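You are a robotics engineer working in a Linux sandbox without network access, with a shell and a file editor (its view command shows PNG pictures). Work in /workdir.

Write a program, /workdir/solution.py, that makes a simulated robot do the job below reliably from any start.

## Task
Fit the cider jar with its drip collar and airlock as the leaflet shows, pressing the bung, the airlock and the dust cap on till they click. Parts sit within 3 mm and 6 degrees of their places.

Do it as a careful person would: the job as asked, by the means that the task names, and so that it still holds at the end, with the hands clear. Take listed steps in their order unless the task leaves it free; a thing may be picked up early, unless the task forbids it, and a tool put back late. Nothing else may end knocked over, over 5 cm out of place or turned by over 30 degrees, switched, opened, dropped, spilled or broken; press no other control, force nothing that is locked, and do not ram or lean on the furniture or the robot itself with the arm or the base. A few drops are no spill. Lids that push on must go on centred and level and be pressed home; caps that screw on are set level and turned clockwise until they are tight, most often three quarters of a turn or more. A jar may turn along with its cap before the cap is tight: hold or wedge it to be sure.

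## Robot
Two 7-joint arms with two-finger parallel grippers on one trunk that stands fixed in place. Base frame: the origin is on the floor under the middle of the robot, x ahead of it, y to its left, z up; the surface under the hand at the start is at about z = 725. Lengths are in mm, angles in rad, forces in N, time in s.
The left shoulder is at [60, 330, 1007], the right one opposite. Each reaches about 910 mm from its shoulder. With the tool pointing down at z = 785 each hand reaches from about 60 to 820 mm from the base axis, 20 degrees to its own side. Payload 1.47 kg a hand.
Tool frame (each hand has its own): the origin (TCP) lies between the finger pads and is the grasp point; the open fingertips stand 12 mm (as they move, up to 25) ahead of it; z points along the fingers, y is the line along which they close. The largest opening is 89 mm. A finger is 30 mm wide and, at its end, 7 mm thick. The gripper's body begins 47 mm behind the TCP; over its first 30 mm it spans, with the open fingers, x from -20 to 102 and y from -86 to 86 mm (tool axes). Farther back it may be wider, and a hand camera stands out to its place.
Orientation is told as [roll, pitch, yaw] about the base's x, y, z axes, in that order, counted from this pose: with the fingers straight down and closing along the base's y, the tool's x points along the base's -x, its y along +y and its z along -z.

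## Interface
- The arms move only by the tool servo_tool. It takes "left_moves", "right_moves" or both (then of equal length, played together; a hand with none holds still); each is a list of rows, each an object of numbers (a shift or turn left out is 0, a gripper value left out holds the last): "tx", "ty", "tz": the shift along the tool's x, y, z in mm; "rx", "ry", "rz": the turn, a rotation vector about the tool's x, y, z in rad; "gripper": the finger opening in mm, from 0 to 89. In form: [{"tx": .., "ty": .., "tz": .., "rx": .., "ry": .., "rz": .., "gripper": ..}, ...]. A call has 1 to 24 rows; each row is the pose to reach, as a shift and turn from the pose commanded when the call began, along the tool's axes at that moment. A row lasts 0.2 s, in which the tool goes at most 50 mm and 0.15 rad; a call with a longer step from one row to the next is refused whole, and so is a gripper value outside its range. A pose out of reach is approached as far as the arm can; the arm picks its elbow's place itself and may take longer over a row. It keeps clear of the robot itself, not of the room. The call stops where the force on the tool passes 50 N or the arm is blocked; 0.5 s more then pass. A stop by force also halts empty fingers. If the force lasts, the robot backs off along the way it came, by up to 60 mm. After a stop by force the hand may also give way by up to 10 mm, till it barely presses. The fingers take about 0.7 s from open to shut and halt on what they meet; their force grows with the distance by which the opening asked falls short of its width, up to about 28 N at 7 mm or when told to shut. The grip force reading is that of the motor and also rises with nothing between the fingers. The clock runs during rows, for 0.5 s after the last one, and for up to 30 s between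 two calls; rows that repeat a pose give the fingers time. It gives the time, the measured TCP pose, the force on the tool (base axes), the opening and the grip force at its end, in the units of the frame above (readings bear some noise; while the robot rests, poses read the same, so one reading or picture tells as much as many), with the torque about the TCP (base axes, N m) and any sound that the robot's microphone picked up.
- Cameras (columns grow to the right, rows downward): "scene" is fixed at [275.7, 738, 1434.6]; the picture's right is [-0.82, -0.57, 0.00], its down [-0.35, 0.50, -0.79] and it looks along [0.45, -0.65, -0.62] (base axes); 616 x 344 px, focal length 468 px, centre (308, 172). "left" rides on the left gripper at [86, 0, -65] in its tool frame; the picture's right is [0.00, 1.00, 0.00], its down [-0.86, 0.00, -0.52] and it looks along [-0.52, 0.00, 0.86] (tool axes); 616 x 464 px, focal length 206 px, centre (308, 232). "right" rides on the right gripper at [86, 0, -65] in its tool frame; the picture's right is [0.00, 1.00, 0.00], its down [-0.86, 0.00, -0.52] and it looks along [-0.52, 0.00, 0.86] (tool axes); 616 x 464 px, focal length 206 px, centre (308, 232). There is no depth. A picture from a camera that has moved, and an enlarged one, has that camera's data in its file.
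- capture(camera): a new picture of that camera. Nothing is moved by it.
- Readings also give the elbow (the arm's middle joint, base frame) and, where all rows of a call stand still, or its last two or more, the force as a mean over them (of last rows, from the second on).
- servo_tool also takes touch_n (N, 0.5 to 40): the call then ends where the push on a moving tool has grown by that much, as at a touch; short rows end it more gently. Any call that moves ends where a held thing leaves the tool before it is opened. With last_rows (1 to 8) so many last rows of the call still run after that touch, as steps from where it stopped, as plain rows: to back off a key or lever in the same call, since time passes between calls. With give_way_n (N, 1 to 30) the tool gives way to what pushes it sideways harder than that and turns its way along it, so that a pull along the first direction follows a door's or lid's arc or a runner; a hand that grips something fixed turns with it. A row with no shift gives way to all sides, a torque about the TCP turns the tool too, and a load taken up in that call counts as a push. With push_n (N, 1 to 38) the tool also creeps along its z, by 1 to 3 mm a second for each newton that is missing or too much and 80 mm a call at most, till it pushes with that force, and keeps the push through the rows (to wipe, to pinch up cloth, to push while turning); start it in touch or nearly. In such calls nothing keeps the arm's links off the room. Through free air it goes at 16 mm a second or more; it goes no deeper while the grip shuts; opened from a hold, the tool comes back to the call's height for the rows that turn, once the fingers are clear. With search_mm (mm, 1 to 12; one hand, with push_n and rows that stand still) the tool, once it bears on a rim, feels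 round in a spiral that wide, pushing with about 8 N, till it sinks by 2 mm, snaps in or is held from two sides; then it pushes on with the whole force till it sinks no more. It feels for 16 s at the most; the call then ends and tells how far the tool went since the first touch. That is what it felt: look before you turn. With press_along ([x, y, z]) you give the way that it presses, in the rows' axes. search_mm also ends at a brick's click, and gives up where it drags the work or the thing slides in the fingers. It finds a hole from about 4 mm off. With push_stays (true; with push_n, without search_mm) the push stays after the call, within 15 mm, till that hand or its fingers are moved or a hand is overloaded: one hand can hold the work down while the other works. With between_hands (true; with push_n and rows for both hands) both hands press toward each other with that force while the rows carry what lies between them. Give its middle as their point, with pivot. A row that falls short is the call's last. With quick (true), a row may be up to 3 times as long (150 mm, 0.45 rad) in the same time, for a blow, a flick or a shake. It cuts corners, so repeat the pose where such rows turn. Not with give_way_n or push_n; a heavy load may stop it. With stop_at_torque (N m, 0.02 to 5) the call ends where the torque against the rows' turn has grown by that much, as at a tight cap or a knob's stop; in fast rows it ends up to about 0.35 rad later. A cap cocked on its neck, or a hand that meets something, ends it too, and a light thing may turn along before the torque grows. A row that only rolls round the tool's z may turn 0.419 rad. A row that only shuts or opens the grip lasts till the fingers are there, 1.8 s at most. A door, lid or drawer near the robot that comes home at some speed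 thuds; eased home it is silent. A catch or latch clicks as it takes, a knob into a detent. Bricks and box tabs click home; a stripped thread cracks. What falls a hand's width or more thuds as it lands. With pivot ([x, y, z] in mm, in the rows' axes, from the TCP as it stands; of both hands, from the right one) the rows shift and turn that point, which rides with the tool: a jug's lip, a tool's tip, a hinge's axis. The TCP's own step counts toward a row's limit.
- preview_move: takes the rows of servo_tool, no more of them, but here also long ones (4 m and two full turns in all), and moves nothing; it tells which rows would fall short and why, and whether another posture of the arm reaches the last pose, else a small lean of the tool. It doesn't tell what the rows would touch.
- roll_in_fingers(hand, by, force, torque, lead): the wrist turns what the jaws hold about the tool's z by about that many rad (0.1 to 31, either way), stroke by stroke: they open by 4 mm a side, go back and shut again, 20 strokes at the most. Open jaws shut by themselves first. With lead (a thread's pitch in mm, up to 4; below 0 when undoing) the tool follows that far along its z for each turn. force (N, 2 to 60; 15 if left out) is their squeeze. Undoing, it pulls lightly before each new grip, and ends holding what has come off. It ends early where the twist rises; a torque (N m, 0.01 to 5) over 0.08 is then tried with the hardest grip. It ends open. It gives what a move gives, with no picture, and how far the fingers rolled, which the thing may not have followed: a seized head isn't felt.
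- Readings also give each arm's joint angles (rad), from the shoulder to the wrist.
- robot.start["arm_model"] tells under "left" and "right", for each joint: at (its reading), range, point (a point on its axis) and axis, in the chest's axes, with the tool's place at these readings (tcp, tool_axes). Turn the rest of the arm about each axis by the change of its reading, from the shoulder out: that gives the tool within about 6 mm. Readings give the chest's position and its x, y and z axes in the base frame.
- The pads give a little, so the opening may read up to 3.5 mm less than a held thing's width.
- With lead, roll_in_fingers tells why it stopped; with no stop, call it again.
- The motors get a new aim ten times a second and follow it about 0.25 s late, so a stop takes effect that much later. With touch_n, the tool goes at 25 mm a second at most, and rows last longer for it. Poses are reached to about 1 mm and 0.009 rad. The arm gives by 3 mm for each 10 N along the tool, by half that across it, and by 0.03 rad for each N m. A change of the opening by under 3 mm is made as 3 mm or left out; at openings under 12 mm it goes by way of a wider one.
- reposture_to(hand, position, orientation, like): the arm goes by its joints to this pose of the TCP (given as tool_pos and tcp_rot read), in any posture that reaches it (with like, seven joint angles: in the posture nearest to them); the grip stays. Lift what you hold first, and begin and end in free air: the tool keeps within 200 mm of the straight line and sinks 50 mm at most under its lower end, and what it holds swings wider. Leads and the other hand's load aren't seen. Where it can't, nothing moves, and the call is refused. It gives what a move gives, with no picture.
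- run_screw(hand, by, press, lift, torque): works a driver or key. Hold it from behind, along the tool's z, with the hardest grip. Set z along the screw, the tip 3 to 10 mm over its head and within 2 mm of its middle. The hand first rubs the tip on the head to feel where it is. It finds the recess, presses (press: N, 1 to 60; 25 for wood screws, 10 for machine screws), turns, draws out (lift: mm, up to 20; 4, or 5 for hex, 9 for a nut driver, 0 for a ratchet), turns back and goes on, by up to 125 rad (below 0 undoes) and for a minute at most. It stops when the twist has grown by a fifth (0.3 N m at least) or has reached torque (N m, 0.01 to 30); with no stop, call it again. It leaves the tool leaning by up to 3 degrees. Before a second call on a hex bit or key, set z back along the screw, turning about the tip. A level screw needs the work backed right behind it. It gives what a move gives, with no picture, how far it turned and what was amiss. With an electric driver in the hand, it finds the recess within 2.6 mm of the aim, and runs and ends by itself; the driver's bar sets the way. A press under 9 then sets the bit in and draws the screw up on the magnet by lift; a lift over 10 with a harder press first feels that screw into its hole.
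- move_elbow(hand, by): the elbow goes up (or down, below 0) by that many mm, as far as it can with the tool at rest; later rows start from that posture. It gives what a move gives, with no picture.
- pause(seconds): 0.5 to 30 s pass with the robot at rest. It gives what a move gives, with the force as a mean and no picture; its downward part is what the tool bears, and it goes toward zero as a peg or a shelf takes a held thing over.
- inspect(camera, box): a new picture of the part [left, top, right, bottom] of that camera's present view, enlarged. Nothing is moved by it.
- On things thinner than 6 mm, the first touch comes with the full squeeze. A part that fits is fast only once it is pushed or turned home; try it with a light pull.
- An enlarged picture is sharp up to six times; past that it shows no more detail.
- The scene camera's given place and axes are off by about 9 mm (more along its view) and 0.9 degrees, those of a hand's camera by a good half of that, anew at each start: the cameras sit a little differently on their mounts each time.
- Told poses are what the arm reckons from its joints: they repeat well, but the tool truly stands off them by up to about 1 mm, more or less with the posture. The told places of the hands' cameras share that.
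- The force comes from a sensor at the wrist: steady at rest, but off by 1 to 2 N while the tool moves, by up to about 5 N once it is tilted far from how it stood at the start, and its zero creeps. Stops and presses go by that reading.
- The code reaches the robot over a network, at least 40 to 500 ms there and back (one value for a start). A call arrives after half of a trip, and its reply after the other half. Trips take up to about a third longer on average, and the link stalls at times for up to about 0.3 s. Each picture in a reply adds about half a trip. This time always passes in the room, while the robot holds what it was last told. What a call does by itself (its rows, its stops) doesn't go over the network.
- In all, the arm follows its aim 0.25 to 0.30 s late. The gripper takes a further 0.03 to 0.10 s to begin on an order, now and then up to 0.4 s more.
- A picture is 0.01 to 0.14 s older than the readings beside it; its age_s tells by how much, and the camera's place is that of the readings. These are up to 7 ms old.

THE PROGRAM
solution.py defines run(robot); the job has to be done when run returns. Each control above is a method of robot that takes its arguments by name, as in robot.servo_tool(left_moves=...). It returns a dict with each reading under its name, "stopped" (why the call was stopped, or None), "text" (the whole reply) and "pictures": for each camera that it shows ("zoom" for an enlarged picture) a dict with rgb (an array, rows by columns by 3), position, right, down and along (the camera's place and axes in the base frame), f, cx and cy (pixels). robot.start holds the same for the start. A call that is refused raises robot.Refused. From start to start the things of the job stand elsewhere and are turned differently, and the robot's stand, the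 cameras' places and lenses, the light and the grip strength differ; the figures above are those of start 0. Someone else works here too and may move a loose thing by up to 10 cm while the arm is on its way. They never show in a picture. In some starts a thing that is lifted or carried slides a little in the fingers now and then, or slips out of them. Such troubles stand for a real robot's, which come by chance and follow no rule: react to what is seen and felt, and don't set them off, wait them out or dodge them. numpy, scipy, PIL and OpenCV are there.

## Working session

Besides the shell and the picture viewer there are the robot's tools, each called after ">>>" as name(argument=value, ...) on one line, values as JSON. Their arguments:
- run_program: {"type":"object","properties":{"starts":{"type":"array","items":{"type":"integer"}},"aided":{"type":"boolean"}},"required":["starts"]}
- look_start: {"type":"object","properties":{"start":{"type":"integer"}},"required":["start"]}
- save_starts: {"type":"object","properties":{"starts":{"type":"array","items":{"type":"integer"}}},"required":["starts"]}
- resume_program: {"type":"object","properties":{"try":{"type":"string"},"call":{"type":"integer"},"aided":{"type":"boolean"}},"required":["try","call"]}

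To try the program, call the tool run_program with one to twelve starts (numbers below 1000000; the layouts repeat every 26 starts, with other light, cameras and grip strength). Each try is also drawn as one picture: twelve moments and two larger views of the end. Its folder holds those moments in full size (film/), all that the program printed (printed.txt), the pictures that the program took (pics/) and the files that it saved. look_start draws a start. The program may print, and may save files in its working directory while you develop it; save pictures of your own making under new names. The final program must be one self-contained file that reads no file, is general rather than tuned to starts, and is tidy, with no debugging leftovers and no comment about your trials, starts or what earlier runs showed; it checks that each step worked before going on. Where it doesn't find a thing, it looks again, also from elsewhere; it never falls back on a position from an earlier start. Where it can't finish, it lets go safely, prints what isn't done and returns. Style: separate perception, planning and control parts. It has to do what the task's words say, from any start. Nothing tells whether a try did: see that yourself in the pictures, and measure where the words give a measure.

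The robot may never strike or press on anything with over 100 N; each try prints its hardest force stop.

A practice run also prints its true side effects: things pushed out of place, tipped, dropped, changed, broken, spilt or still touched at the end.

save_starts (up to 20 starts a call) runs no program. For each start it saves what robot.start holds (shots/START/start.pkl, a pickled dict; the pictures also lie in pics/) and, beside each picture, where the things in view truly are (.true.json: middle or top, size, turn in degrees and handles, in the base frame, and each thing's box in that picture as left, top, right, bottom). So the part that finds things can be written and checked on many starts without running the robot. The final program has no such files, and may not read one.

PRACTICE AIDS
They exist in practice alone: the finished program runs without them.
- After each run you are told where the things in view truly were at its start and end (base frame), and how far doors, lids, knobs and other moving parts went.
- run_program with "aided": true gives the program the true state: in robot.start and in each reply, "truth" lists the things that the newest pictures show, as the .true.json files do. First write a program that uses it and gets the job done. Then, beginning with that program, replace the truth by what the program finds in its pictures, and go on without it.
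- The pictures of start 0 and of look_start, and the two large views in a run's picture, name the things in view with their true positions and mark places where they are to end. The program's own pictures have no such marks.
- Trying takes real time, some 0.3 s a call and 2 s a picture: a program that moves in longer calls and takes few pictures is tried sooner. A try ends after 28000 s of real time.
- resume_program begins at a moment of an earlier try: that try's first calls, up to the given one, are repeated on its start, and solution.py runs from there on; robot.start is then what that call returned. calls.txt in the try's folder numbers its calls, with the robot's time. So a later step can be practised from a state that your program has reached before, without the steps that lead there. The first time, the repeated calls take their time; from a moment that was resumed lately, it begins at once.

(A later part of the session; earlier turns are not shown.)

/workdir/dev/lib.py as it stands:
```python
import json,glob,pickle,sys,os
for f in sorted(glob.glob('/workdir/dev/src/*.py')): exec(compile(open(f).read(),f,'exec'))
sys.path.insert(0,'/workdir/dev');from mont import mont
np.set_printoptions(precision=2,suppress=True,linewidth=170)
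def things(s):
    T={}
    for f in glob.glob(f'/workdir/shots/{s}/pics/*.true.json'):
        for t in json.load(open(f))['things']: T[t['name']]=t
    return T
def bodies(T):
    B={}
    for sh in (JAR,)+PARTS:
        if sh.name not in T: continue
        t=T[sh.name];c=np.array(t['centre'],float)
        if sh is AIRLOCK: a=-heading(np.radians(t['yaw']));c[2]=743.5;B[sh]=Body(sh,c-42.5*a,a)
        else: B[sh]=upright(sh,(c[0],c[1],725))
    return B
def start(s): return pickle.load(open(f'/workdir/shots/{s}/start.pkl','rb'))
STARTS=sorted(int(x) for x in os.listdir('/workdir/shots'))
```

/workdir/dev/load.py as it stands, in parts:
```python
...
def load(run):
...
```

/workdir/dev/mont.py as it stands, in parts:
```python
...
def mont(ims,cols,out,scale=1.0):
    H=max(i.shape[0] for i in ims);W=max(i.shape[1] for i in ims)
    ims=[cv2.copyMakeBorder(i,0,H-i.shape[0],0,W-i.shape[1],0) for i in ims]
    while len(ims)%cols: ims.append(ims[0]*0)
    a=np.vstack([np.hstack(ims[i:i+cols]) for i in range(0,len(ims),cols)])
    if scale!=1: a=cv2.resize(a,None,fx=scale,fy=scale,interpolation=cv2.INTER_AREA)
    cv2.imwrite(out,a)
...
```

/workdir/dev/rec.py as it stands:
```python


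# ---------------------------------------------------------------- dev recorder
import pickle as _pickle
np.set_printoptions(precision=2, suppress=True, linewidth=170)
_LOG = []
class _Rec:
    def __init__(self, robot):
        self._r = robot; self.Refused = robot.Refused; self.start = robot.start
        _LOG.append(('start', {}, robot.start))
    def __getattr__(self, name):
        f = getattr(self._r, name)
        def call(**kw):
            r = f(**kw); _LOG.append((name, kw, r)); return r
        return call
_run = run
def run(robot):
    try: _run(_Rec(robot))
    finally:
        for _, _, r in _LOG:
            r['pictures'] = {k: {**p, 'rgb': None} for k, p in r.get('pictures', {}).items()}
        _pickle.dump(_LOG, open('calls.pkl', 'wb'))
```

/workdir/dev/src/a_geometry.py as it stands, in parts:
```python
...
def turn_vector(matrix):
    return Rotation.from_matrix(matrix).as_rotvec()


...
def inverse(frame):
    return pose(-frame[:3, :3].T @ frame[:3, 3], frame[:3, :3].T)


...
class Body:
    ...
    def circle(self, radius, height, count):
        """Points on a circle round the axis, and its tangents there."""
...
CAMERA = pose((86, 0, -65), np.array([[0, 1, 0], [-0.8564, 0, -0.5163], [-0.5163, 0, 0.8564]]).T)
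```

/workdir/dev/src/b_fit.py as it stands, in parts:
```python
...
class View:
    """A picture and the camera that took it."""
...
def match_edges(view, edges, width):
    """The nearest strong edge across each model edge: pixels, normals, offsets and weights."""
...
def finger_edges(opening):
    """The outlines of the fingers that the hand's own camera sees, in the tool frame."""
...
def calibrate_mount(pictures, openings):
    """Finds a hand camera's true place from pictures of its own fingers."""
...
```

>>> run_program(starts=[0,1], aided=true)

```text
start 0: the program ran to its end; ended at 38 s after 32 calls; force stops 0; side effects: none; picture: runs/025_start0/film.png
truly, at the start (base frame, mm): cider jar middle [676.0, 97.0, 807.0], turned -148.0 degrees; drip collar middle [602.0, 302.0, 733.0], turned 111.0 degrees; float middle [673.0, -53.0, 745.0], turned -167.0 degrees; bung middle [474.0, 170.0, 742.0], turned 153.0 degrees; airlock middle [808.0, -71.0, 743.0], turned -52.0 degrees; dust cap middle [521.0, -38.0, 732.0], turned 164.0 degrees
truly, at the end (base frame, mm): cider jar middle [676.0, 97.0, 807.0], turned -148.0 degrees; drip collar middle [602.0, 302.0, 733.0], turned 111.0 degrees; float middle [673.0, -53.0, 745.0], turned -167.0 degrees; bung middle [474.0, 170.0, 742.0], turned 153.0 degrees; airlock middle [808.0, -71.0, 743.0], turned -52.0 degrees; dust cap middle [521.0, -38.0, 732.0], turned 164.0 degrees
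left dq 2.67 n 1 t 3.9 err 0.018 [0.49 0.01]
right dq 2.35 n 1 t 7.6 err 0.007 [0.22 0.01]
True
mount [-0.46  2.59  1.02] [ 0.26  0.11 -0.12]
left dq 1.22 n 1 t 4.6 err 0.045 [0.36 0.  ]
left dq 0.54 n 3 t 3.9 err 0.009 [0.65 0.  ]
left dq 1.36 n 1 t 3.2 err 0.005 [0.41 0.  ]
True
mount [ 0.76  0.15 -0.37] [ 0.34  0.29 -0.26]
right dq 1.22 n 1 t 3.7 err 0.011 [1.02 0.01]
right dq 0.6 n 3 t 4.2 err 0.016 [0.46 0.  ]
right dq 1.37 n 1 t 4.0 err 0.006 [0.51 0.01]

start 1: the program ran to its end; ended at 34 s after 32 calls; force stops 0; side effects: none; picture: runs/025_start1/film.png
truly, at the start (base frame, mm): cider jar middle [644.0, 212.0, 807.0], turned 99.0 degrees; drip collar middle [713.0, 380.0, 733.0], turned 141.0 degrees; float middle [543.0, 84.0, 745.0], turned 51.0 degrees; bung middle [620.0, 380.0, 742.0], turned 159.0 degrees; airlock middle [845.0, 178.0, 743.0], turned 3.0 degrees; dust cap middle [645.0, -163.0, 732.0], turned 24.0 degrees
truly, at the end (base frame, mm): cider jar middle [644.0, 212.0, 807.0], turned 99.0 degrees; drip collar middle [713.0, 380.0, 733.0], turned 141.0 degrees; float middle [543.0, 84.0, 745.0], turned 51.0 degrees; bung middle [620.0, 380.0, 742.0], turned 159.0 degrees; airlock middle [845.0, 178.0, 743.0], turned 3.0 degrees; dust cap middle [645.0, -163.0, 732.0], turned 24.0 degrees
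left dq 2.37 n 1 t 3.5 err 0.003 [0.78 0.  ]
right dq 2.37 n 1 t 7.0 err 0.005 [0.17 0.01]
True
mount [-2.52 -0.23  8.75] [-0.39  0.25  0.26]
left dq 1.22 n 1 t 3.5 err 0.011 [0.57 0.01]
left dq 0.51 n 3 t 4.2 err 0.02 [1.51 0.  ]
left dq 1.36 n 1 t 3.9 err 0.002 [0.5 0. ]
True
mount [-2.92 -3.85  6.62] [-0.29  0.08 -0.11]
right dq 1.22 n 1 t 3.1 err 0.012 [0.4 0. ]
right dq 0.59 n 3 t 3.4 err 0.013 [0.9  0.01]
right dq 1.36 n 1 t 2.8 err 0.007 [0.55 0.01]
```

```bash
cd /workdir; sed -i "s/^        print(h.side,'dq'.*$//; s/print(h.calibrate());e=.*$/print(h.calibrate(),end=' ')/" dev/exp6.py; cat dev/src/*.py dev/exp6.py dev/rec.py > solution.py
```

```text
(no output)
```

>>> run_program(starts=[28,29,30,31,32,33,34,35,36,37,38,39], aided=true)

```text
start 28: the program ran to its end; ended at 38 s after 33 calls; force stops 0; side effects: none; picture: runs/026_start28/film.png
truly, at the start (base frame, mm): cider jar middle [694.0, 135.0, 807.0], turned -89.0 degrees; drip collar middle [828.0, 378.0, 733.0], turned -22.0 degrees; float middle [656.0, 280.0, 745.0], turned 27.0 degrees; bung middle [720.0, 359.0, 742.0], turned 178.0 degrees; airlock middle [500.0, 198.0, 743.0], turned 114.0 degrees; dust cap middle [824.0, 186.0, 732.0], turned 130.0 degrees; airlock holder middle [740.0, -40.0, 739.0], turned -90.0 degrees
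truly, at the end (base frame, mm): cider jar middle [694.0, 135.0, 807.0], turned -89.0 degrees; drip collar middle [828.0, 378.0, 733.0], turned -22.0 degrees; float middle [656.0, 280.0, 745.0], turned 27.0 degrees; bung middle [720.0, 359.0, 742.0], turned 178.0 degrees; airlock middle [500.0, 198.0, 743.0], turned 114.0 degrees; dust cap middle [824.0, 186.0, 732.0], turned 130.0 degrees
True True

start 29: the program ran to its end; ended at 35 s after 32 calls; force stops 0; side effects: none; picture: runs/026_start29/film.png
truly, at the start (base frame, mm): cider jar middle [614.0, 154.0, 807.0], turned 143.0 degrees; drip collar middle [778.0, 346.0, 733.0], turned -169.0 degrees; float middle [840.0, 198.0, 745.0], turned 129.0 degrees; bung middle [672.0, 321.0, 742.0], turned 2.0 degrees; airlock middle [782.0, 265.0, 743.0], turned 4.0 degrees; dust cap middle [562.0, -135.0, 732.0], turned -3.0 degrees
truly, at the end (base frame, mm): cider jar middle [614.0, 154.0, 807.0], turned 143.0 degrees; drip collar middle [778.0, 346.0, 733.0], turned -169.0 degrees; float middle [840.0, 198.0, 745.0], turned 129.0 degrees; bung middle [672.0, 321.0, 742.0], turned 2.0 degrees; airlock middle [782.0, 265.0, 743.0], turned 4.0 degrees; dust cap middle [562.0, -135.0, 732.0], turned -3.0 degrees
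True True

start 30: the program ran to its end; ended at 43 s after 33 calls; force stops 0; side effects: none; picture: runs/026_start30/film.png
truly, at the start (base frame, mm): cider jar middle [573.0, 118.0, 807.0], turned 101.0 degrees; drip collar middle [656.0, 299.0, 733.0], turned 95.0 degrees; float middle [547.0, -34.0, 745.0], turned -20.0 degrees; bung middle [716.0, 48.0, 742.0], turned -105.0 degrees; airlock middle [833.0, 53.0, 743.0], turned -47.0 degrees; dust cap middle [494.0, -207.0, 732.0], turned 77.0 degrees; airlock holder middle [690.0, -140.0, 739.0], turned -90.0 degrees
truly, at the end (base frame, mm): cider jar middle [573.0, 118.0, 807.0], turned 101.0 degrees; drip collar middle [656.0, 299.0, 733.0], turned 95.0 degrees; float middle [547.0, -34.0, 745.0], turned -20.0 degrees; bung middle [716.0, 48.0, 742.0], turned -105.0 degrees; airlock middle [833.0, 53.0, 743.0], turned -47.0 degrees; dust cap middle [494.0, -207.0, 732.0], turned 77.0 degrees
True True

start 31: the program ran to its end; ended at 47 s after 33 calls; force stops 0; side effects: none; picture: runs/026_start31/film.png
truly, at the start (base frame, mm): cider jar middle [657.0, 174.0, 807.0], turned -87.0 degrees; drip collar middle [729.0, 496.0, 733.0], turned 57.0 degrees; float middle [507.0, 54.0, 745.0], turned 16.0 degrees; bung middle [707.0, 357.0, 742.0], turned -89.0 degrees; airlock middle [798.0, -51.0, 743.0], turned -64.0 degrees; dust cap middle [599.0, 26.0, 732.0], turned -175.0 degrees; airlock holder middle [690.0, 10.0, 739.0], turned -90.0 degrees
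truly, at the end (base frame, mm): cider jar middle [657.0, 174.0, 807.0], turned -87.0 degrees; drip collar middle [729.0, 496.0, 733.0], turned 57.0 degrees; float middle [507.0, 54.0, 745.0], turned 16.0 degrees; bung middle [707.0, 357.0, 742.0], turned -89.0 degrees; airlock middle [798.0, -51.0, 743.0], turned -64.0 degrees; dust cap middle [599.0, 26.0, 732.0], turned -175.0 degrees
True True

start 32: the program ran to its end; ended at 34 s after 32 calls; force stops 0; side effects: none; picture: runs/026_start32/film.png
truly, at the start (base frame, mm): cider jar middle [502.0, 208.0, 807.0], turned -35.0 degrees; drip collar middle [695.0, 376.0, 733.0], turned -25.0 degrees; float middle [614.0, -56.0, 745.0], turned -10.0 degrees; bung middle [644.0, 242.0, 742.0], turned -6.0 degrees; airlock middle [587.0, -245.0, 743.0], turned 88.0 degrees; dust cap middle [781.0, -90.0, 732.0], turned 24.0 degrees
truly, at the end (base frame, mm): cider jar middle [502.0, 208.0, 807.0], turned -35.0 degrees; drip collar middle [695.0, 376.0, 733.0], turned -25.0 degrees; float middle [614.0, -56.0, 745.0], turned -10.0 degrees; bung middle [644.0, 242.0, 742.0], turned -6.0 degrees; airlock middle [587.0, -245.0, 743.0], turned 88.0 degrees; dust cap middle [781.0, -90.0, 732.0], turned 24.0 degrees
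True True

start 33: the program ran to its end; ended at 36 s after 32 calls; force stops 0; side effects: none; picture: runs/026_start33/film.png
truly, at the start (base frame, mm): cider jar middle [569.0, -33.0, 807.0], turned -119.0 degrees; drip collar middle [559.0, 252.0, 733.0], turned -131.0 degrees; float middle [617.0, -190.0, 745.0], turned 29.0 degrees; bung middle [845.0, 188.0, 742.0], turned -130.0 degrees; airlock middle [651.0, 157.0, 743.0], turned -73.0 degrees; dust cap middle [835.0, -21.0, 732.0], turned 5.0 degrees
truly, at the end (base frame, mm): cider jar middle [569.0, -33.0, 807.0], turned -119.0 degrees; drip collar middle [559.0, 252.0, 733.0], turned -131.0 degrees; float middle [617.0, -190.0, 745.0], turned 29.0 degrees; bung middle [845.0, 188.0, 742.0], turned -130.0 degrees; airlock middle [651.0, 157.0, 743.0], turned -73.0 degrees; dust cap middle [835.0, -21.0, 732.0], turned 5.0 degrees
True True

start 34: the program ran to its end; ended at 39 s after 32 calls; force stops 0; side effects: none; picture: runs/026_start34/film.png
truly, at the start (base frame, mm): cider jar middle [599.0, 141.0, 807.0], turned 135.0 degrees; drip collar middle [764.0, 547.0, 733.0], turned -169.0 degrees; float middle [669.0, 349.0, 745.0], turned 159.0 degrees; bung middle [754.0, 338.0, 742.0], turned 135.0 degrees; airlock middle [663.0, -41.0, 743.0], turned -175.0 degrees; dust cap middle [771.0, -133.0, 732.0], turned 84.0 degrees
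truly, at the end (base frame, mm): cider jar middle [599.0, 141.0, 807.0], turned 135.0 degrees; drip collar middle [764.0, 547.0, 733.0], turned -169.0 degrees; float middle [669.0, 349.0, 745.0], turned 159.0 degrees; bung middle [754.0, 338.0, 742.0], turned 135.0 degrees; airlock middle [663.0, -41.0, 743.0], turned -175.0 degrees; dust cap middle [771.0, -133.0, 732.0], turned 84.0 degrees
True True

start 35: the program ran to its end; ended at 38 s after 32 calls; force stops 0; side effects: none; picture: runs/026_start35/film.png
truly, at the start (base frame, mm): cider jar middle [545.0, 86.0, 807.0], turned -153.0 degrees; drip collar middle [635.0, 367.0, 733.0], turned 136.0 degrees; float middle [640.0, -99.0, 745.0], turned -158.0 degrees; bung middle [731.0, 44.0, 742.0], turned 161.0 degrees; airlock middle [547.0, -71.0, 743.0], turned 19.0 degrees; dust cap middle [619.0, -252.0, 732.0], turned -12.0 degrees
truly, at the end (base frame, mm): cider jar middle [545.0, 86.0, 807.0], turned -153.0 degrees; drip collar middle [635.0, 367.0, 733.0], turned 136.0 degrees; float middle [640.0, -99.0, 745.0], turned -158.0 degrees; bung middle [731.0, 44.0, 742.0], turned 161.0 degrees; airlock middle [547.0, -71.0, 743.0], turned 19.0 degrees; dust cap middle [619.0, -252.0, 732.0], turned -12.0 degrees
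True True

start 36: the program ran to its end; ended at 30 s after 32 calls; force stops 0; side effects: none; picture: runs/026_start36/film.png
truly, at the start (base frame, mm): cider jar middle [628.0, 193.0, 807.0], turned -80.0 degrees; drip collar middle [620.0, 481.0, 733.0], turned -37.0 degrees; float middle [599.0, 20.0, 745.0], turned 92.0 degrees; bung middle [679.0, 357.0, 742.0], turned -143.0 degrees; airlock middle [813.0, 190.0, 743.0], turned -110.0 degrees; dust cap middle [499.0, -14.0, 732.0], turned -177.0 degrees
truly, at the end (base frame, mm): cider jar middle [628.0, 193.0, 807.0], turned -80.0 degrees; drip collar middle [620.0, 481.0, 733.0], turned -37.0 degrees; float middle [599.0, 20.0, 745.0], turned 92.0 degrees; bung middle [679.0, 357.0, 742.0], turned -143.0 degrees; airlock middle [813.0, 190.0, 743.0], turned -110.0 degrees; dust cap middle [499.0, -14.0, 732.0], turned -177.0 degrees
True True

start 37: the program ran to its end; ended at 36 s after 32 calls; force stops 0; side effects: none; picture: runs/026_start37/film.png
truly, at the start (base frame, mm): cider jar middle [485.0, 127.0, 807.0], turned -32.0 degrees; drip collar middle [652.0, 340.0, 733.0], turned -133.0 degrees; float middle [632.0, -87.0, 745.0], turned 164.0 degrees; bung middle [656.0, 85.0, 742.0], turned 98.0 degrees; airlock middle [831.0, -36.0, 743.0], turned -138.0 degrees; dust cap middle [623.0, -202.0, 732.0], turned -119.0 degrees
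truly, at the end (base frame, mm): cider jar middle [485.0, 127.0, 807.0], turned -32.0 degrees; drip collar middle [652.0, 340.0, 733.0], turned -133.0 degrees; float middle [632.0, -87.0, 745.0], turned 164.0 degrees; bung middle [656.0, 85.0, 742.0], turned 98.0 degrees; airlock middle [831.0, -36.0, 743.0], turned -138.0 degrees; dust cap middle [623.0, -202.0, 732.0], turned -119.0 degrees
True True

start 38: the program ran to its end; ended at 35 s after 32 calls; force stops 0; side effects: none; picture: runs/026_start38/film.png
truly, at the start (base frame, mm): cider jar middle [534.0, 156.0, 807.0], turned -23.0 degrees; drip collar middle [611.0, 311.0, 733.0], turned -3.0 degrees; float middle [770.0, 258.0, 745.0], turned 16.0 degrees; bung middle [649.0, 535.0, 742.0], turned -131.0 degrees; airlock middle [793.0, 159.0, 743.0], turned -109.0 degrees; dust cap middle [622.0, -148.0, 732.0], turned 89.0 degrees
truly, at the end (base frame, mm): cider jar middle [534.0, 156.0, 807.0], turned -23.0 degrees; drip collar middle [611.0, 311.0, 733.0], turned -3.0 degrees; float middle [770.0, 258.0, 745.0], turned 16.0 degrees; bung middle [649.0, 535.0, 742.0], turned -131.0 degrees; airlock middle [793.0, 159.0, 743.0], turned -109.0 degrees; dust cap middle [622.0, -148.0, 732.0], turned 89.0 degrees
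True True

start 39: the program ran to its end; ended at 31 s after 33 calls; force stops 0; side effects: none; picture: runs/026_start39/film.png
truly, at the start (base frame, mm): cider jar middle [529.0, 353.0, 807.0], turned 45.0 degrees; drip collar middle [705.0, 282.0, 733.0], turned -113.0 degrees; float middle [761.0, 30.0, 745.0], turned -105.0 degrees; bung middle [620.0, 167.0, 742.0], turned -69.0 degrees; airlock middle [679.0, 130.0, 743.0], turned -90.0 degrees; dust cap middle [524.0, -317.0, 732.0], turned -77.0 degrees; airlock holder middle [690.0, -90.0, 739.0], turned -90.0 degrees
truly, at the end (base frame, mm): cider jar middle [529.0, 353.0, 807.0], turned 45.0 degrees; drip collar middle [705.0, 282.0, 733.0], turned -113.0 degrees; float middle [761.0, 30.0, 745.0], turned -105.0 degrees; bung middle [620.0, 167.0, 742.0], turned -69.0 degrees; airlock middle [679.0, 130.0, 743.0], turned -90.0 degrees; dust cap middle [524.0, -317.0, 732.0], turned -77.0 degrees
True True
```

>>> run_program(starts=[40,41,42,43,44,45,46,47,48,49,50,51], aided=true)

```text
start 40: the program ran to its end; ended at 39 s after 33 calls; force stops 0; side effects: none; picture: runs/027_start40/film.png
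truly, at the start (base frame, mm): cider jar middle [476.0, 131.0, 807.0], turned 151.0 degrees; drip collar middle [482.0, 299.0, 733.0], turned 105.0 degrees; float middle [676.0, 48.0, 745.0], turned -24.0 degrees; bung middle [504.0, 443.0, 742.0], turned 8.0 degrees; airlock middle [553.0, -152.0, 743.0], turned -110.0 degrees; dust cap middle [515.0, -44.0, 732.0], turned 53.0 degrees; airlock holder middle [690.0, -40.0, 739.0], turned -90.0 degrees
truly, at the end (base frame, mm): cider jar middle [476.0, 131.0, 807.0], turned 151.0 degrees; drip collar middle [482.0, 299.0, 733.0], turned 105.0 degrees; float middle [676.0, 48.0, 745.0], turned -24.0 degrees; bung middle [504.0, 443.0, 742.0], turned 8.0 degrees; airlock middle [553.0, -152.0, 743.0], turned -110.0 degrees; dust cap middle [515.0, -44.0, 732.0], turned 53.0 degrees
True True

start 41: the program ran to its end; ended at 35 s after 33 calls; force stops 0; side effects: none; picture: runs/027_start41/film.png
truly, at the start (base frame, mm): cider jar middle [729.0, 155.0, 807.0], turned -16.0 degrees; drip collar middle [573.0, 175.0, 733.0], turned -95.0 degrees; float middle [544.0, 106.0, 745.0], turned 118.0 degrees; bung middle [832.0, -74.0, 742.0], turned 59.0 degrees; airlock middle [585.0, -115.0, 743.0], turned 83.0 degrees; dust cap middle [606.0, -242.0, 732.0], turned -76.0 degrees; airlock holder middle [740.0, -140.0, 739.0], turned -90.0 degrees
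truly, at the end (base frame, mm): cider jar middle [729.0, 155.0, 807.0], turned -16.0 degrees; drip collar middle [573.0, 175.0, 733.0], turned -95.0 degrees; float middle [544.0, 106.0, 745.0], turned 118.0 degrees; bung middle [832.0, -74.0, 742.0], turned 59.0 degrees; airlock middle [585.0, -115.0, 743.0], turned 83.0 degrees; dust cap middle [606.0, -242.0, 732.0], turned -76.0 degrees
True True

start 42: the program ran to its end; ended at 35 s after 32 calls; force stops 0; side effects: none; picture: runs/027_start42/film.png
truly, at the start (base frame, mm): cider jar middle [720.0, 137.0, 807.0], turned 165.0 degrees; drip collar middle [613.0, 407.0, 733.0], turned 127.0 degrees; float middle [640.0, -14.0, 745.0], turned 21.0 degrees; bung middle [860.0, -50.0, 742.0], turned 145.0 degrees; airlock middle [649.0, -140.0, 743.0], turned -140.0 degrees; dust cap middle [603.0, -244.0, 732.0], turned -41.0 degrees
truly, at the end (base frame, mm): cider jar middle [720.0, 137.0, 807.0], turned 165.0 degrees; drip collar middle [613.0, 407.0, 733.0], turned 127.0 degrees; float middle [640.0, -14.0, 745.0], turned 21.0 degrees; bung middle [860.0, -50.0, 742.0], turned 145.0 degrees; airlock middle [649.0, -140.0, 743.0], turned -140.0 degrees; dust cap middle [603.0, -244.0, 732.0], turned -41.0 degrees
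True True

start 43: the program ran to its end; ended at 40 s after 32 calls; force stops 0; side effects: none; picture: runs/027_start43/film.png
truly, at the start (base frame, mm): cider jar middle [528.0, -9.0, 807.0], turned -152.0 degrees; drip collar middle [712.0, 320.0, 733.0], turned -63.0 degrees; float middle [838.0, 41.0, 745.0], turned 142.0 degrees; bung middle [633.0, 268.0, 742.0], turned 69.0 degrees; airlock middle [713.0, 57.0, 743.0], turned -68.0 degrees; dust cap middle [630.0, -219.0, 732.0], turned 101.0 degrees
truly, at the end (base frame, mm): cider jar middle [528.0, -9.0, 807.0], turned -152.0 degrees; drip collar middle [712.0, 320.0, 733.0], turned -63.0 degrees; float middle [838.0, 41.0, 745.0], turned 142.0 degrees; bung middle [633.0, 268.0, 742.0], turned 69.0 degrees; airlock middle [713.0, 57.0, 743.0], turned -68.0 degrees; dust cap middle [630.0, -219.0, 732.0], turned 101.0 degrees
True True

start 44: the program ran to its end; ended at 38 s after 32 calls; force stops 0; side effects: none; picture: runs/027_start44/film.png
truly, at the start (base frame, mm): cider jar middle [608.0, 20.0, 807.0], turned -172.0 degrees; drip collar middle [538.0, 212.0, 733.0], turned -179.0 degrees; float middle [793.0, -8.0, 745.0], turned -90.0 degrees; bung middle [609.0, 280.0, 742.0], turned -152.0 degrees; airlock middle [495.0, -191.0, 743.0], turned -179.0 degrees; dust cap middle [623.0, -367.0, 732.0], turned 162.0 degrees
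truly, at the end (base frame, mm): cider jar middle [608.0, 20.0, 807.0], turned -172.0 degrees; drip collar middle [538.0, 212.0, 733.0], turned -179.0 degrees; float middle [793.0, -8.0, 745.0], turned -90.0 degrees; bung middle [609.0, 280.0, 742.0], turned -152.0 degrees; airlock middle [495.0, -191.0, 743.0], turned -179.0 degrees; dust cap middle [623.0, -367.0, 732.0], turned 162.0 degrees
False False

start 45: the program ran to its end; ended at 41 s after 33 calls; force stops 0; side effects: none; picture: runs/027_start45/film.png
truly, at the start (base frame, mm): cider jar middle [601.0, 282.0, 807.0], turned -44.0 degrees; drip collar middle [675.0, 51.0, 733.0], turned -148.0 degrees; float middle [716.0, -386.0, 745.0], turned -113.0 degrees; bung middle [508.0, 97.0, 742.0], turned 135.0 degrees; airlock middle [514.0, -196.0, 743.0], turned 143.0 degrees; dust cap middle [619.0, -140.0, 732.0], turned -149.0 degrees; airlock holder middle [690.0, -240.0, 739.0], turned -90.0 degrees
truly, at the end (base frame, mm): cider jar middle [601.0, 282.0, 807.0], turned -44.0 degrees; drip collar middle [675.0, 51.0, 733.0], turned -148.0 degrees; float middle [716.0, -386.0, 745.0], turned -113.0 degrees; bung middle [508.0, 97.0, 742.0], turned 135.0 degrees; airlock middle [514.0, -196.0, 743.0], turned 143.0 degrees; dust cap middle [619.0, -140.0, 732.0], turned -149.0 degrees; airlock holder middle [690.0, -240.0, 739.0], turned -90.0 degrees
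True True

start 46: the program ran to its end; ended at 38 s after 32 calls; force stops 0; side effects: none; picture: runs/027_start46/film.png
truly, at the start (base frame, mm): cider jar middle [723.0, 385.0, 807.0], turned -161.0 degrees; drip collar middle [477.0, 387.0, 733.0], turned 151.0 degrees; float middle [589.0, -118.0, 745.0], turned 20.0 degrees; bung middle [599.0, 176.0, 742.0], turned -52.0 degrees; airlock middle [449.0, -104.0, 743.0], turned -26.0 degrees; dust cap middle [592.0, -237.0, 732.0], turned 66.0 degrees
truly, at the end (base frame, mm): cider jar middle [723.0, 385.0, 807.0], turned -161.0 degrees; drip collar middle [477.0, 387.0, 733.0], turned 151.0 degrees; float middle [589.0, -118.0, 745.0], turned 20.0 degrees; bung middle [599.0, 176.0, 742.0], turned -52.0 degrees; airlock middle [449.0, -104.0, 743.0], turned -26.0 degrees; dust cap middle [592.0, -237.0, 732.0], turned 66.0 degrees
True True

start 47: the program ran to its end; ended at 36 s after 32 calls; force stops 0; side effects: none; picture: runs/027_start47/film.png
truly, at the start (base frame, mm): cider jar middle [514.0, -17.0, 807.0], turned -158.0 degrees; drip collar middle [682.0, 333.0, 733.0], turned -103.0 degrees; float middle [737.0, -56.0, 745.0], turned 47.0 degrees; bung middle [543.0, 245.0, 742.0], turned 51.0 degrees; airlock middle [470.0, -344.0, 743.0], turned 32.0 degrees; dust cap middle [581.0, -170.0, 732.0], turned 76.0 degrees
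truly, at the end (base frame, mm): cider jar middle [514.0, -17.0, 807.0], turned -158.0 degrees; drip collar middle [682.0, 333.0, 733.0], turned -103.0 degrees; float middle [737.0, -56.0, 745.0], turned 47.0 degrees; bung middle [543.0, 245.0, 742.0], turned 51.0 degrees; airlock middle [470.0, -344.0, 743.0], turned 32.0 degrees; dust cap middle [581.0, -170.0, 732.0], turned 76.0 degrees
True True

start 48: the program ran to its end; ended at 42 s after 33 calls; force stops 0; side effects: none; picture: runs/027_start48/film.png
truly, at the start (base frame, mm): cider jar middle [522.0, 83.0, 807.0], turned -107.0 degrees; drip collar middle [634.0, 339.0, 733.0], turned -73.0 degrees; float middle [744.0, 15.0, 745.0], turned 145.0 degrees; bung middle [603.0, 248.0, 742.0], turned -81.0 degrees; airlock middle [588.0, -172.0, 743.0], turned 4.0 degrees; dust cap middle [607.0, -55.0, 732.0], turned -107.0 degrees; airlock holder middle [690.0, -90.0, 739.0], turned -90.0 degrees
truly, at the end (base frame, mm): cider jar middle [522.0, 83.0, 807.0], turned -107.0 degrees; drip collar middle [634.0, 339.0, 733.0], turned -73.0 degrees; float middle [744.0, 15.0, 745.0], turned 145.0 degrees; bung middle [603.0, 248.0, 742.0], turned -81.0 degrees; airlock middle [588.0, -172.0, 743.0], turned 4.0 degrees; dust cap middle [607.0, -55.0, 732.0], turned -107.0 degrees
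True True

start 49: the program ran to its end; ended at 35 s after 33 calls; force stops 0; side effects: none; picture: runs/027_start49/film.png
truly, at the start (base frame, mm): cider jar middle [579.0, 165.0, 807.0], turned 82.0 degrees; drip collar middle [694.0, 542.0, 733.0], turned 60.0 degrees; float middle [588.0, -137.0, 745.0], turned -123.0 degrees; bung middle [495.0, 362.0, 742.0], turned -14.0 degrees; airlock middle [615.0, 8.0, 743.0], turned 35.0 degrees; dust cap middle [790.0, -92.0, 732.0], turned 0.0 degrees; airlock holder middle [690.0, -40.0, 739.0], turned -90.0 degrees
truly, at the end (base frame, mm): cider jar middle [579.0, 165.0, 807.0], turned 82.0 degrees; drip collar middle [694.0, 542.0, 733.0], turned 60.0 degrees; float middle [588.0, -137.0, 745.0], turned -123.0 degrees; bung middle [495.0, 362.0, 742.0], turned -14.0 degrees; airlock middle [615.0, 8.0, 743.0], turned 35.0 degrees; dust cap middle [790.0, -92.0, 732.0], turned 0.0 degrees
True True

start 50: the program ran to its end; ended at 35 s after 32 calls; force stops 0; side effects: none; picture: runs/027_start50/film.png
truly, at the start (base frame, mm): cider jar middle [540.0, 208.0, 807.0], turned -97.0 degrees; drip collar middle [679.0, 424.0, 733.0], turned 46.0 degrees; float middle [642.0, -173.0, 745.0], turned -21.0 degrees; bung middle [704.0, 148.0, 742.0], turned -129.0 degrees; airlock middle [627.0, 19.0, 743.0], turned -51.0 degrees; dust cap middle [811.0, -4.0, 732.0], turned -71.0 degrees
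truly, at the end (base frame, mm): cider jar middle [540.0, 208.0, 807.0], turned -97.0 degrees; drip collar middle [679.0, 424.0, 733.0], turned 46.0 degrees; float middle [642.0, -173.0, 745.0], turned -21.0 degrees; bung middle [704.0, 148.0, 742.0], turned -129.0 degrees; airlock middle [627.0, 19.0, 743.0], turned -51.0 degrees; dust cap middle [811.0, -4.0, 732.0], turned -71.0 degrees
True True

start 51: the program ran to its end; ended at 41 s after 32 calls; force stops 0; side effects: none; picture: runs/027_start51/film.png
truly, at the start (base frame, mm): cider jar middle [472.0, 65.0, 807.0], turned -131.0 degrees; drip collar middle [593.0, 356.0, 733.0], turned 72.0 degrees; float middle [795.0, 105.0, 745.0], turned -164.0 degrees; bung middle [625.0, 143.0, 742.0], turned 120.0 degrees; airlock middle [656.0, 68.0, 743.0], turned -118.0 degrees; dust cap middle [452.0, -230.0, 732.0], turned 111.0 degrees
truly, at the end (base frame, mm): cider jar middle [472.0, 65.0, 807.0], turned -131.0 degrees; drip collar middle [593.0, 356.0, 733.0], turned 72.0 degrees; float middle [795.0, 105.0, 745.0], turned -164.0 degrees; bung middle [625.0, 143.0, 742.0], turned 120.0 degrees; airlock middle [656.0, 68.0, 743.0], turned -118.0 degrees; dust cap middle [452.0, -230.0, 732.0], turned 111.0 degrees
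True True
```

```bash
cd /workdir; cat >> dev/lib.py <<'E'
SURV=sorted(glob.glob('/workdir/runs/02[567]_start*'),key=lambda d:int(d.split('start')[1]))
def survey(d):
    V=pickle.load(open(d+'/views.pkl','rb'));L=pickle.load(open(d+'/calls.pkl','rb'))
    fs=[f for f in sorted(glob.glob(d+'/pics/*.png')) if not f.split('/')[-1].startswith('000')]
    n=[sum(v['side']==s for v in V) for s in('left','right')];cal=fs[:2]+fs[2+n[0]:4+n[0]];fs=[f for f in fs if f not in cal];assert len(fs)==len(V)
    for v,f in zip(V,fs):
        w=View.__new__(View);w.__dict__.update(v['v']);w.rgb=cv2.imread(f)[:,:,::-1].copy();v['v']=w
    s=int(d.split('start')[1]);T={t['name']:t for t in L[0][2]['truth']}
    return s,V,T,cal,L
E
cat > dev/q.py <<'E'
exec(open('/workdir/dev/lib.py').read())
s,V,T,cal,L=survey(SURV[18]);print(s)
mont([v['v'].rgb[:,:,::-1].copy() for v in V if v['kind']=='wide']+[cv2.imread(c) for c in cal[:3]],3,'dev/a.png',.75)
E
python3 dev/q.py
```

```text
44
```

View /workdir/dev/a.png

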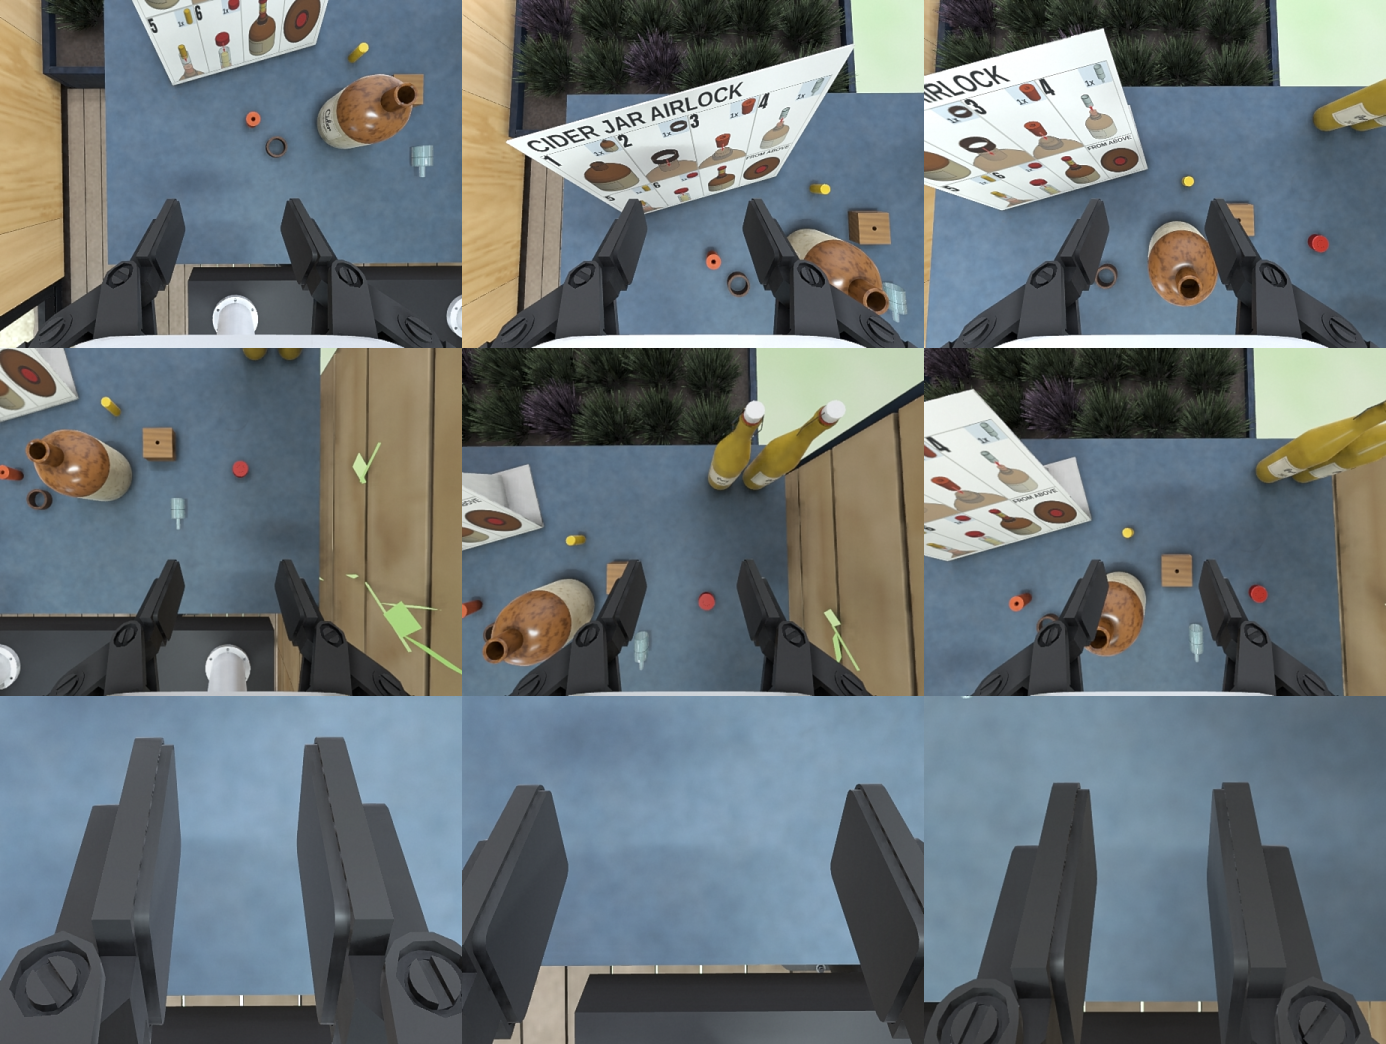

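```bash
cd /workdir; cat > dev/q.py <<'E'
exec(open('/workdir/dev/lib.py').read())
import time
for d in SURV:
    s,V,T,cal,L=survey(d);out=[]
    for j,side in enumerate(('left','right')):
        idx=[i for i,(n,kw,r) in enumerate(L) if n=='inspect' and kw['camera']==side][:2]
        P=[{**L[i][2]['pictures']['zoom'],'rgb':cv2.imread(cal[2*j+k])[:,:,::-1].copy()} for k,i in enumerate(idx)];W=[L[i-1][2][side+'_gripper_width']+.1 for i in idx]
        t=time.time();m,q=calibrate_mount(P,W);e=inverse(CAMERA)@m.frame
        out+=[np.round(W,1),np.round(e[:3,3],1),np.degrees(turn_vector(e[:3,:3])).round(1),round(q,2)]
    print(s,round(L[0][2]['pictures']['left']['f'],1),*out)
print(time.time()-t)
E
python3 dev/q.py
```

```text
0 206.3 [24.5 69.7] [-0.5  2.6  1. ] [ 0.3  0.1 -0.1] 0.93 [24.9 70.4] [ 0.8  0.1 -0.4] [ 0.3  0.3 -0.3] 0.96
1 206.3 [24.9 70.1] [-2.5 -0.2  8.7] [-0.4  0.2  0.3] 0.93 [24.9 70.6] [-2.9 -3.9  6.6] [-0.3  0.1 -0.1] 0.94
28 206.3 [24.8 69.6] [  0.8   0.4 -10.8] [ 0.2  0.1 -0.4] 0.93 [24.8 69.6] [ 1.5 -0.1 -5.6] [ 0.2  0.  -0.1] 0.95
29 206.3 [24.9 69.7] [-4.4  4.9  2.5] [0.8 0.  0. ] 0.91 [24.9 70.4] [-2.  -6.6 -4.8] [-0.1  0.2 -0.2] 0.95
30 206.3 [24.9 69.7] [-4.8  0.7 -2.7] [ 0.3 -0.1  0.2] 0.93 [24.9 70.4] [ 0.1 -3.1 10.1] [-0.   0.1  0.3] 0.93
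31 206.3 [25.  70.6] [-3.8 -2.4  1.7] [ 0.  -0.2 -0.4] 0.93 [24.4 70. ] [3.9 1.2 1.3] [0.1 0.2 0.2] 0.89
32 206.3 [24.7 70.7] [-7.  -2.6  0.2] [ 0.2 -0.1  0.2] 0.92 [24.7 69.9] [-2.3  2.2  0.9] [-0.3 -0.4  0. ] 0.84
33 206.3 [24.9 70. ] [-3.1 -1.3  0.2] [ 0.1 -0.1  0.4] 0.95 [24.9 70. ] [ 2.2 -1.7  0.5] [ 0.4 -0.3 -0.3] 0.92
34 206.3 [24.4 69.8] [ 0.7 -1.1 -3. ] [ 0.4  0.4 -0.3] 0.87 [24.9 70.6] [-1.4  1.9 -5.7] [-0.3 -0.4 -0.2] 0.93
35 206.3 [24.5 69.8] [2.5 1.5 9.8] [ 0.2  0.3 -0.3] 0.93 [24.8 70.6] [-2.7 -0.9  6.5] [ 0.1 -0.   0.5] 0.93
36 206.3 [24.9 70.7] [3.9 1.9 1.3] [-0.6 -0.1  0.3] 0.96 [24.9 69.9] [1.1 0.9 7.2] [ 0.  -0.1 -0. ] 0.92
37 206.3 [24.9 69.8] [-0.4 -1.9 -3.8] [ 0.1 -0.1  0.6] 0.93 [24.9 69.8] [-2.3  0.9 11.2] [0.1 0.2 0.3] 0.89
38 206.3 [25.  70.1] [-4.3  0.6 -0.7] [ 0.4 -0.3  0.3] 0.93 [25.  69.8] [1.3 2.5 3.7] [ 0.1  0.1 -0.4] 0.89
39 206.3 [24.9 70.5] [-3.3 -1.3  0.7] [0.  0.1 0.3] 0.94 [24.9 69.7] [ 0.5  6.5 -2.4] [-0.5  0.1  0.7] 0.83
40 206.3 [24.8 69.7] [-0.6  4.9 -4.6] [ 0.4  0.3 -0. ] 0.94 [24.6 70.2] [ 1.3 -1.1 -1.1] [-0.  -0.4 -0. ] 0.93
41 206.3 [24.9 69.7] [-4.9 -0.4 -0.2] [-0.  -0.1  0.1] 0.96 [24.9 69.7] [-4.  -0.2 -3.3] [0.6 0.1 0.2] 0.9
42 206.3 [24.5 70.1] [-0.7  3.4 -1.5] [0.7 0.4 0.2] 0.93 [24.5 70.1] [2.1 3.8 5.9] [-0.  -0.2  0.2] 0.91
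43 206.3 [24.9 70.5] [-1.6 -5.8 -5.3] [-0.7  0.2 -0.3] 0.95 [24.5 70.5] [ 2.   2.3 -3.2] [-0.1  0.4 -0.3] 0.91
44 206.3 [25.1 69.5] [-0.9  2.7  8.3] [-0.2 -0.2  0.2] 0.71 [25.1 69.5] [ 1.4 -7.1  1.5] [-0.1 -0.2  0.1] 0.73
45 206.3 [24.9 69.7] [-4.3  0.8 -0.1] [-0.6  0.2 -0. ] 0.95 [24.9 70.1] [ 1.  -4.6  7.5] [-0.6 -0.4  0.1] 0.92
46 206.3 [24.9 70.7] [ 0.7 -2.2  3.8] [-0.2 -0.2 -0.3] 0.95 [24.6 69.9] [-0.4 -7.  -0.2] [ 0.2 -0.1  0.1] 0.91
47 206.3 [24.4 70.6] [0.8 3.7 0.8] [-0.8 -0.6 -0.4] 0.89 [25.  70.6] [-0.8 -4.3  1.1] [-0.3  0.  -0.2] 0.86
48 206.3 [25.  70.5] [-7.9  2.4 -2. ] [ 0.3 -0.3  0.3] 0.91 [25.  70.5] [-5.1 -0.8  4. ] [-0.9  0.6 -0.5] 0.89
49 206.3 [25.  69.6] [ 0.3  3.7 -0.8] [0.4 0.2 0.1] 0.77 [25.  70.6] [ 0.  -3.4 -3.7] [ 0.1 -0.   0.2] 0.88
50 206.3 [24.9 70. ] [ 6.5 -7.   9.8] [ 0.2 -0.3  0.3] 0.92 [24.9 70. ] [ 1.4 -2.3  2.6] [-0.1  0.1 -0.2] 0.89
51 206.3 [25.  70.5] [2.4 5.3 5.1] [-0.3  0.4  0.7] 0.9 [24.5 70.1] [-3.5  6.7  3.5] [0.3 0.1 0.3] 0.95
0.5272071361541748
```

```bash
cd /workdir; cat > dev/q.py <<'E'
exec(open('/workdir/dev/lib.py').read())
ims=[]
for d in (SURV[18],SURV[23]):
    s,V,T,cal,L=survey(d);out=[]
    for j,side in enumerate(('left',)):
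        idx=[i for i,(n,kw,r) in enumerate(L) if n=='inspect' and kw['camera']==side][:2]
        P=[{**L[i][2]['pictures']['zoom'],'rgb':cv2.imread(cal[2*j+k])[:,:,::-1].copy()} for k,i in enumerate(idx)];W=[L[i-1][2][side+'_gripper_width']+.1 for i in idx]
        print([(L[i-2][2].get('time_s'),L[i-1][2]['time_s'],L[i-1][2][side+'_gripper_width'],L[i][2]['pictures']['zoom'].get('age_s')) for i in idx],[r[side+'_gripper_width'] for n,kw,r in L if n=='reposture_to'])
        m,q=calibrate_mount(P,W)
        for p,w in zip(P,W):
            v=View({**p,**dict(zip(("right", "down", "along", "position"), CAMERA[:3].T))},m,w);im=v.rgb[:,:,::-1].copy();e=finger_edges(w)
            px,n,o,f=match_edges(v,e,2.5)
            for u,oo,ff in zip(px,o,f): cv2.circle(im,tuple(np.round(u).astype(int)),1,(0,255,0) if abs(oo)<.8 and ff>.7 else (0,255,255) if ff>.7 else (0,0,255),-1)
            ims.append(im);print(o.round(1)[::4])
mont(ims,2,'dev/a.png',1)
E
python3 dev/q.py
```

```text
[(7.1, 8.6, 25.0, 0.042), (None, 10.3, 69.4, 0.02)] [88.9, 88.9, 69.4, 69.4, 69.4, 69.4, 69.4, 69.4, 69.4, 69.4, 69.4, 69.4]
[-1.5 -1.2 -1.2 -1.8 -1.5  1.2  1.2  1.2  1.2 -1.  -1.2 -1.8  0.5  0.5  0.5 -0.5 -0.5  1.2  1.8  1.2  1.8  1.8 -1.  -1.8 -1.8 -1.8  1.8  2.  -2.5 -0.2 -0.2 -0.2  0.
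  0. ]
[ 0.2  0.5  0.8  0.2  0.  -0.5  0.  -0.2 -0.2  0.5  0.2  0.2 -0.8 -0.8  0.2  1.8  1.8 -0.5 -0.5 -0.8 -0.5 -0.5  0.8  0.2  0.8  0.8 -0.2  0.  -0.2  0.5  0.5  0.5  0.8
  0.8]
[(7.3, 8.8, 24.9, 0.036), (None, 10.2, 69.5, 0.048)] [88.7, 88.7, 69.5, 69.5, 69.5, 69.5, 69.5, 69.5, 69.5, 69.5, 69.5, 69.5]
[-0.5 -0.8 -0.2 -0.5 -1.   0.8  0.5  1.   0.8 -1.5 -1.2 -1.2  0.   0.   0.8  0.   0.   0.5  0.5  0.5  0.   0.8 -0.5 -0.5 -0.8 -1.   1.2  1.2  1.2 -0.2 -0.2 -0.2  0.
 -0.2]
[ 0.5  0.5  0.8  0.5  0.5 -0.2 -0.5 -0.8 -0.5 -0.2 -0.2 -0.2 -0.2 -0.2 -0.2  0.2 -1.8  0.  -0.5 -0.8 -0.5 -0.5  1.   0.2  0.5  0.8  0.2  0.2  0.   0.   0.   0.   0.5
  0.5]
```

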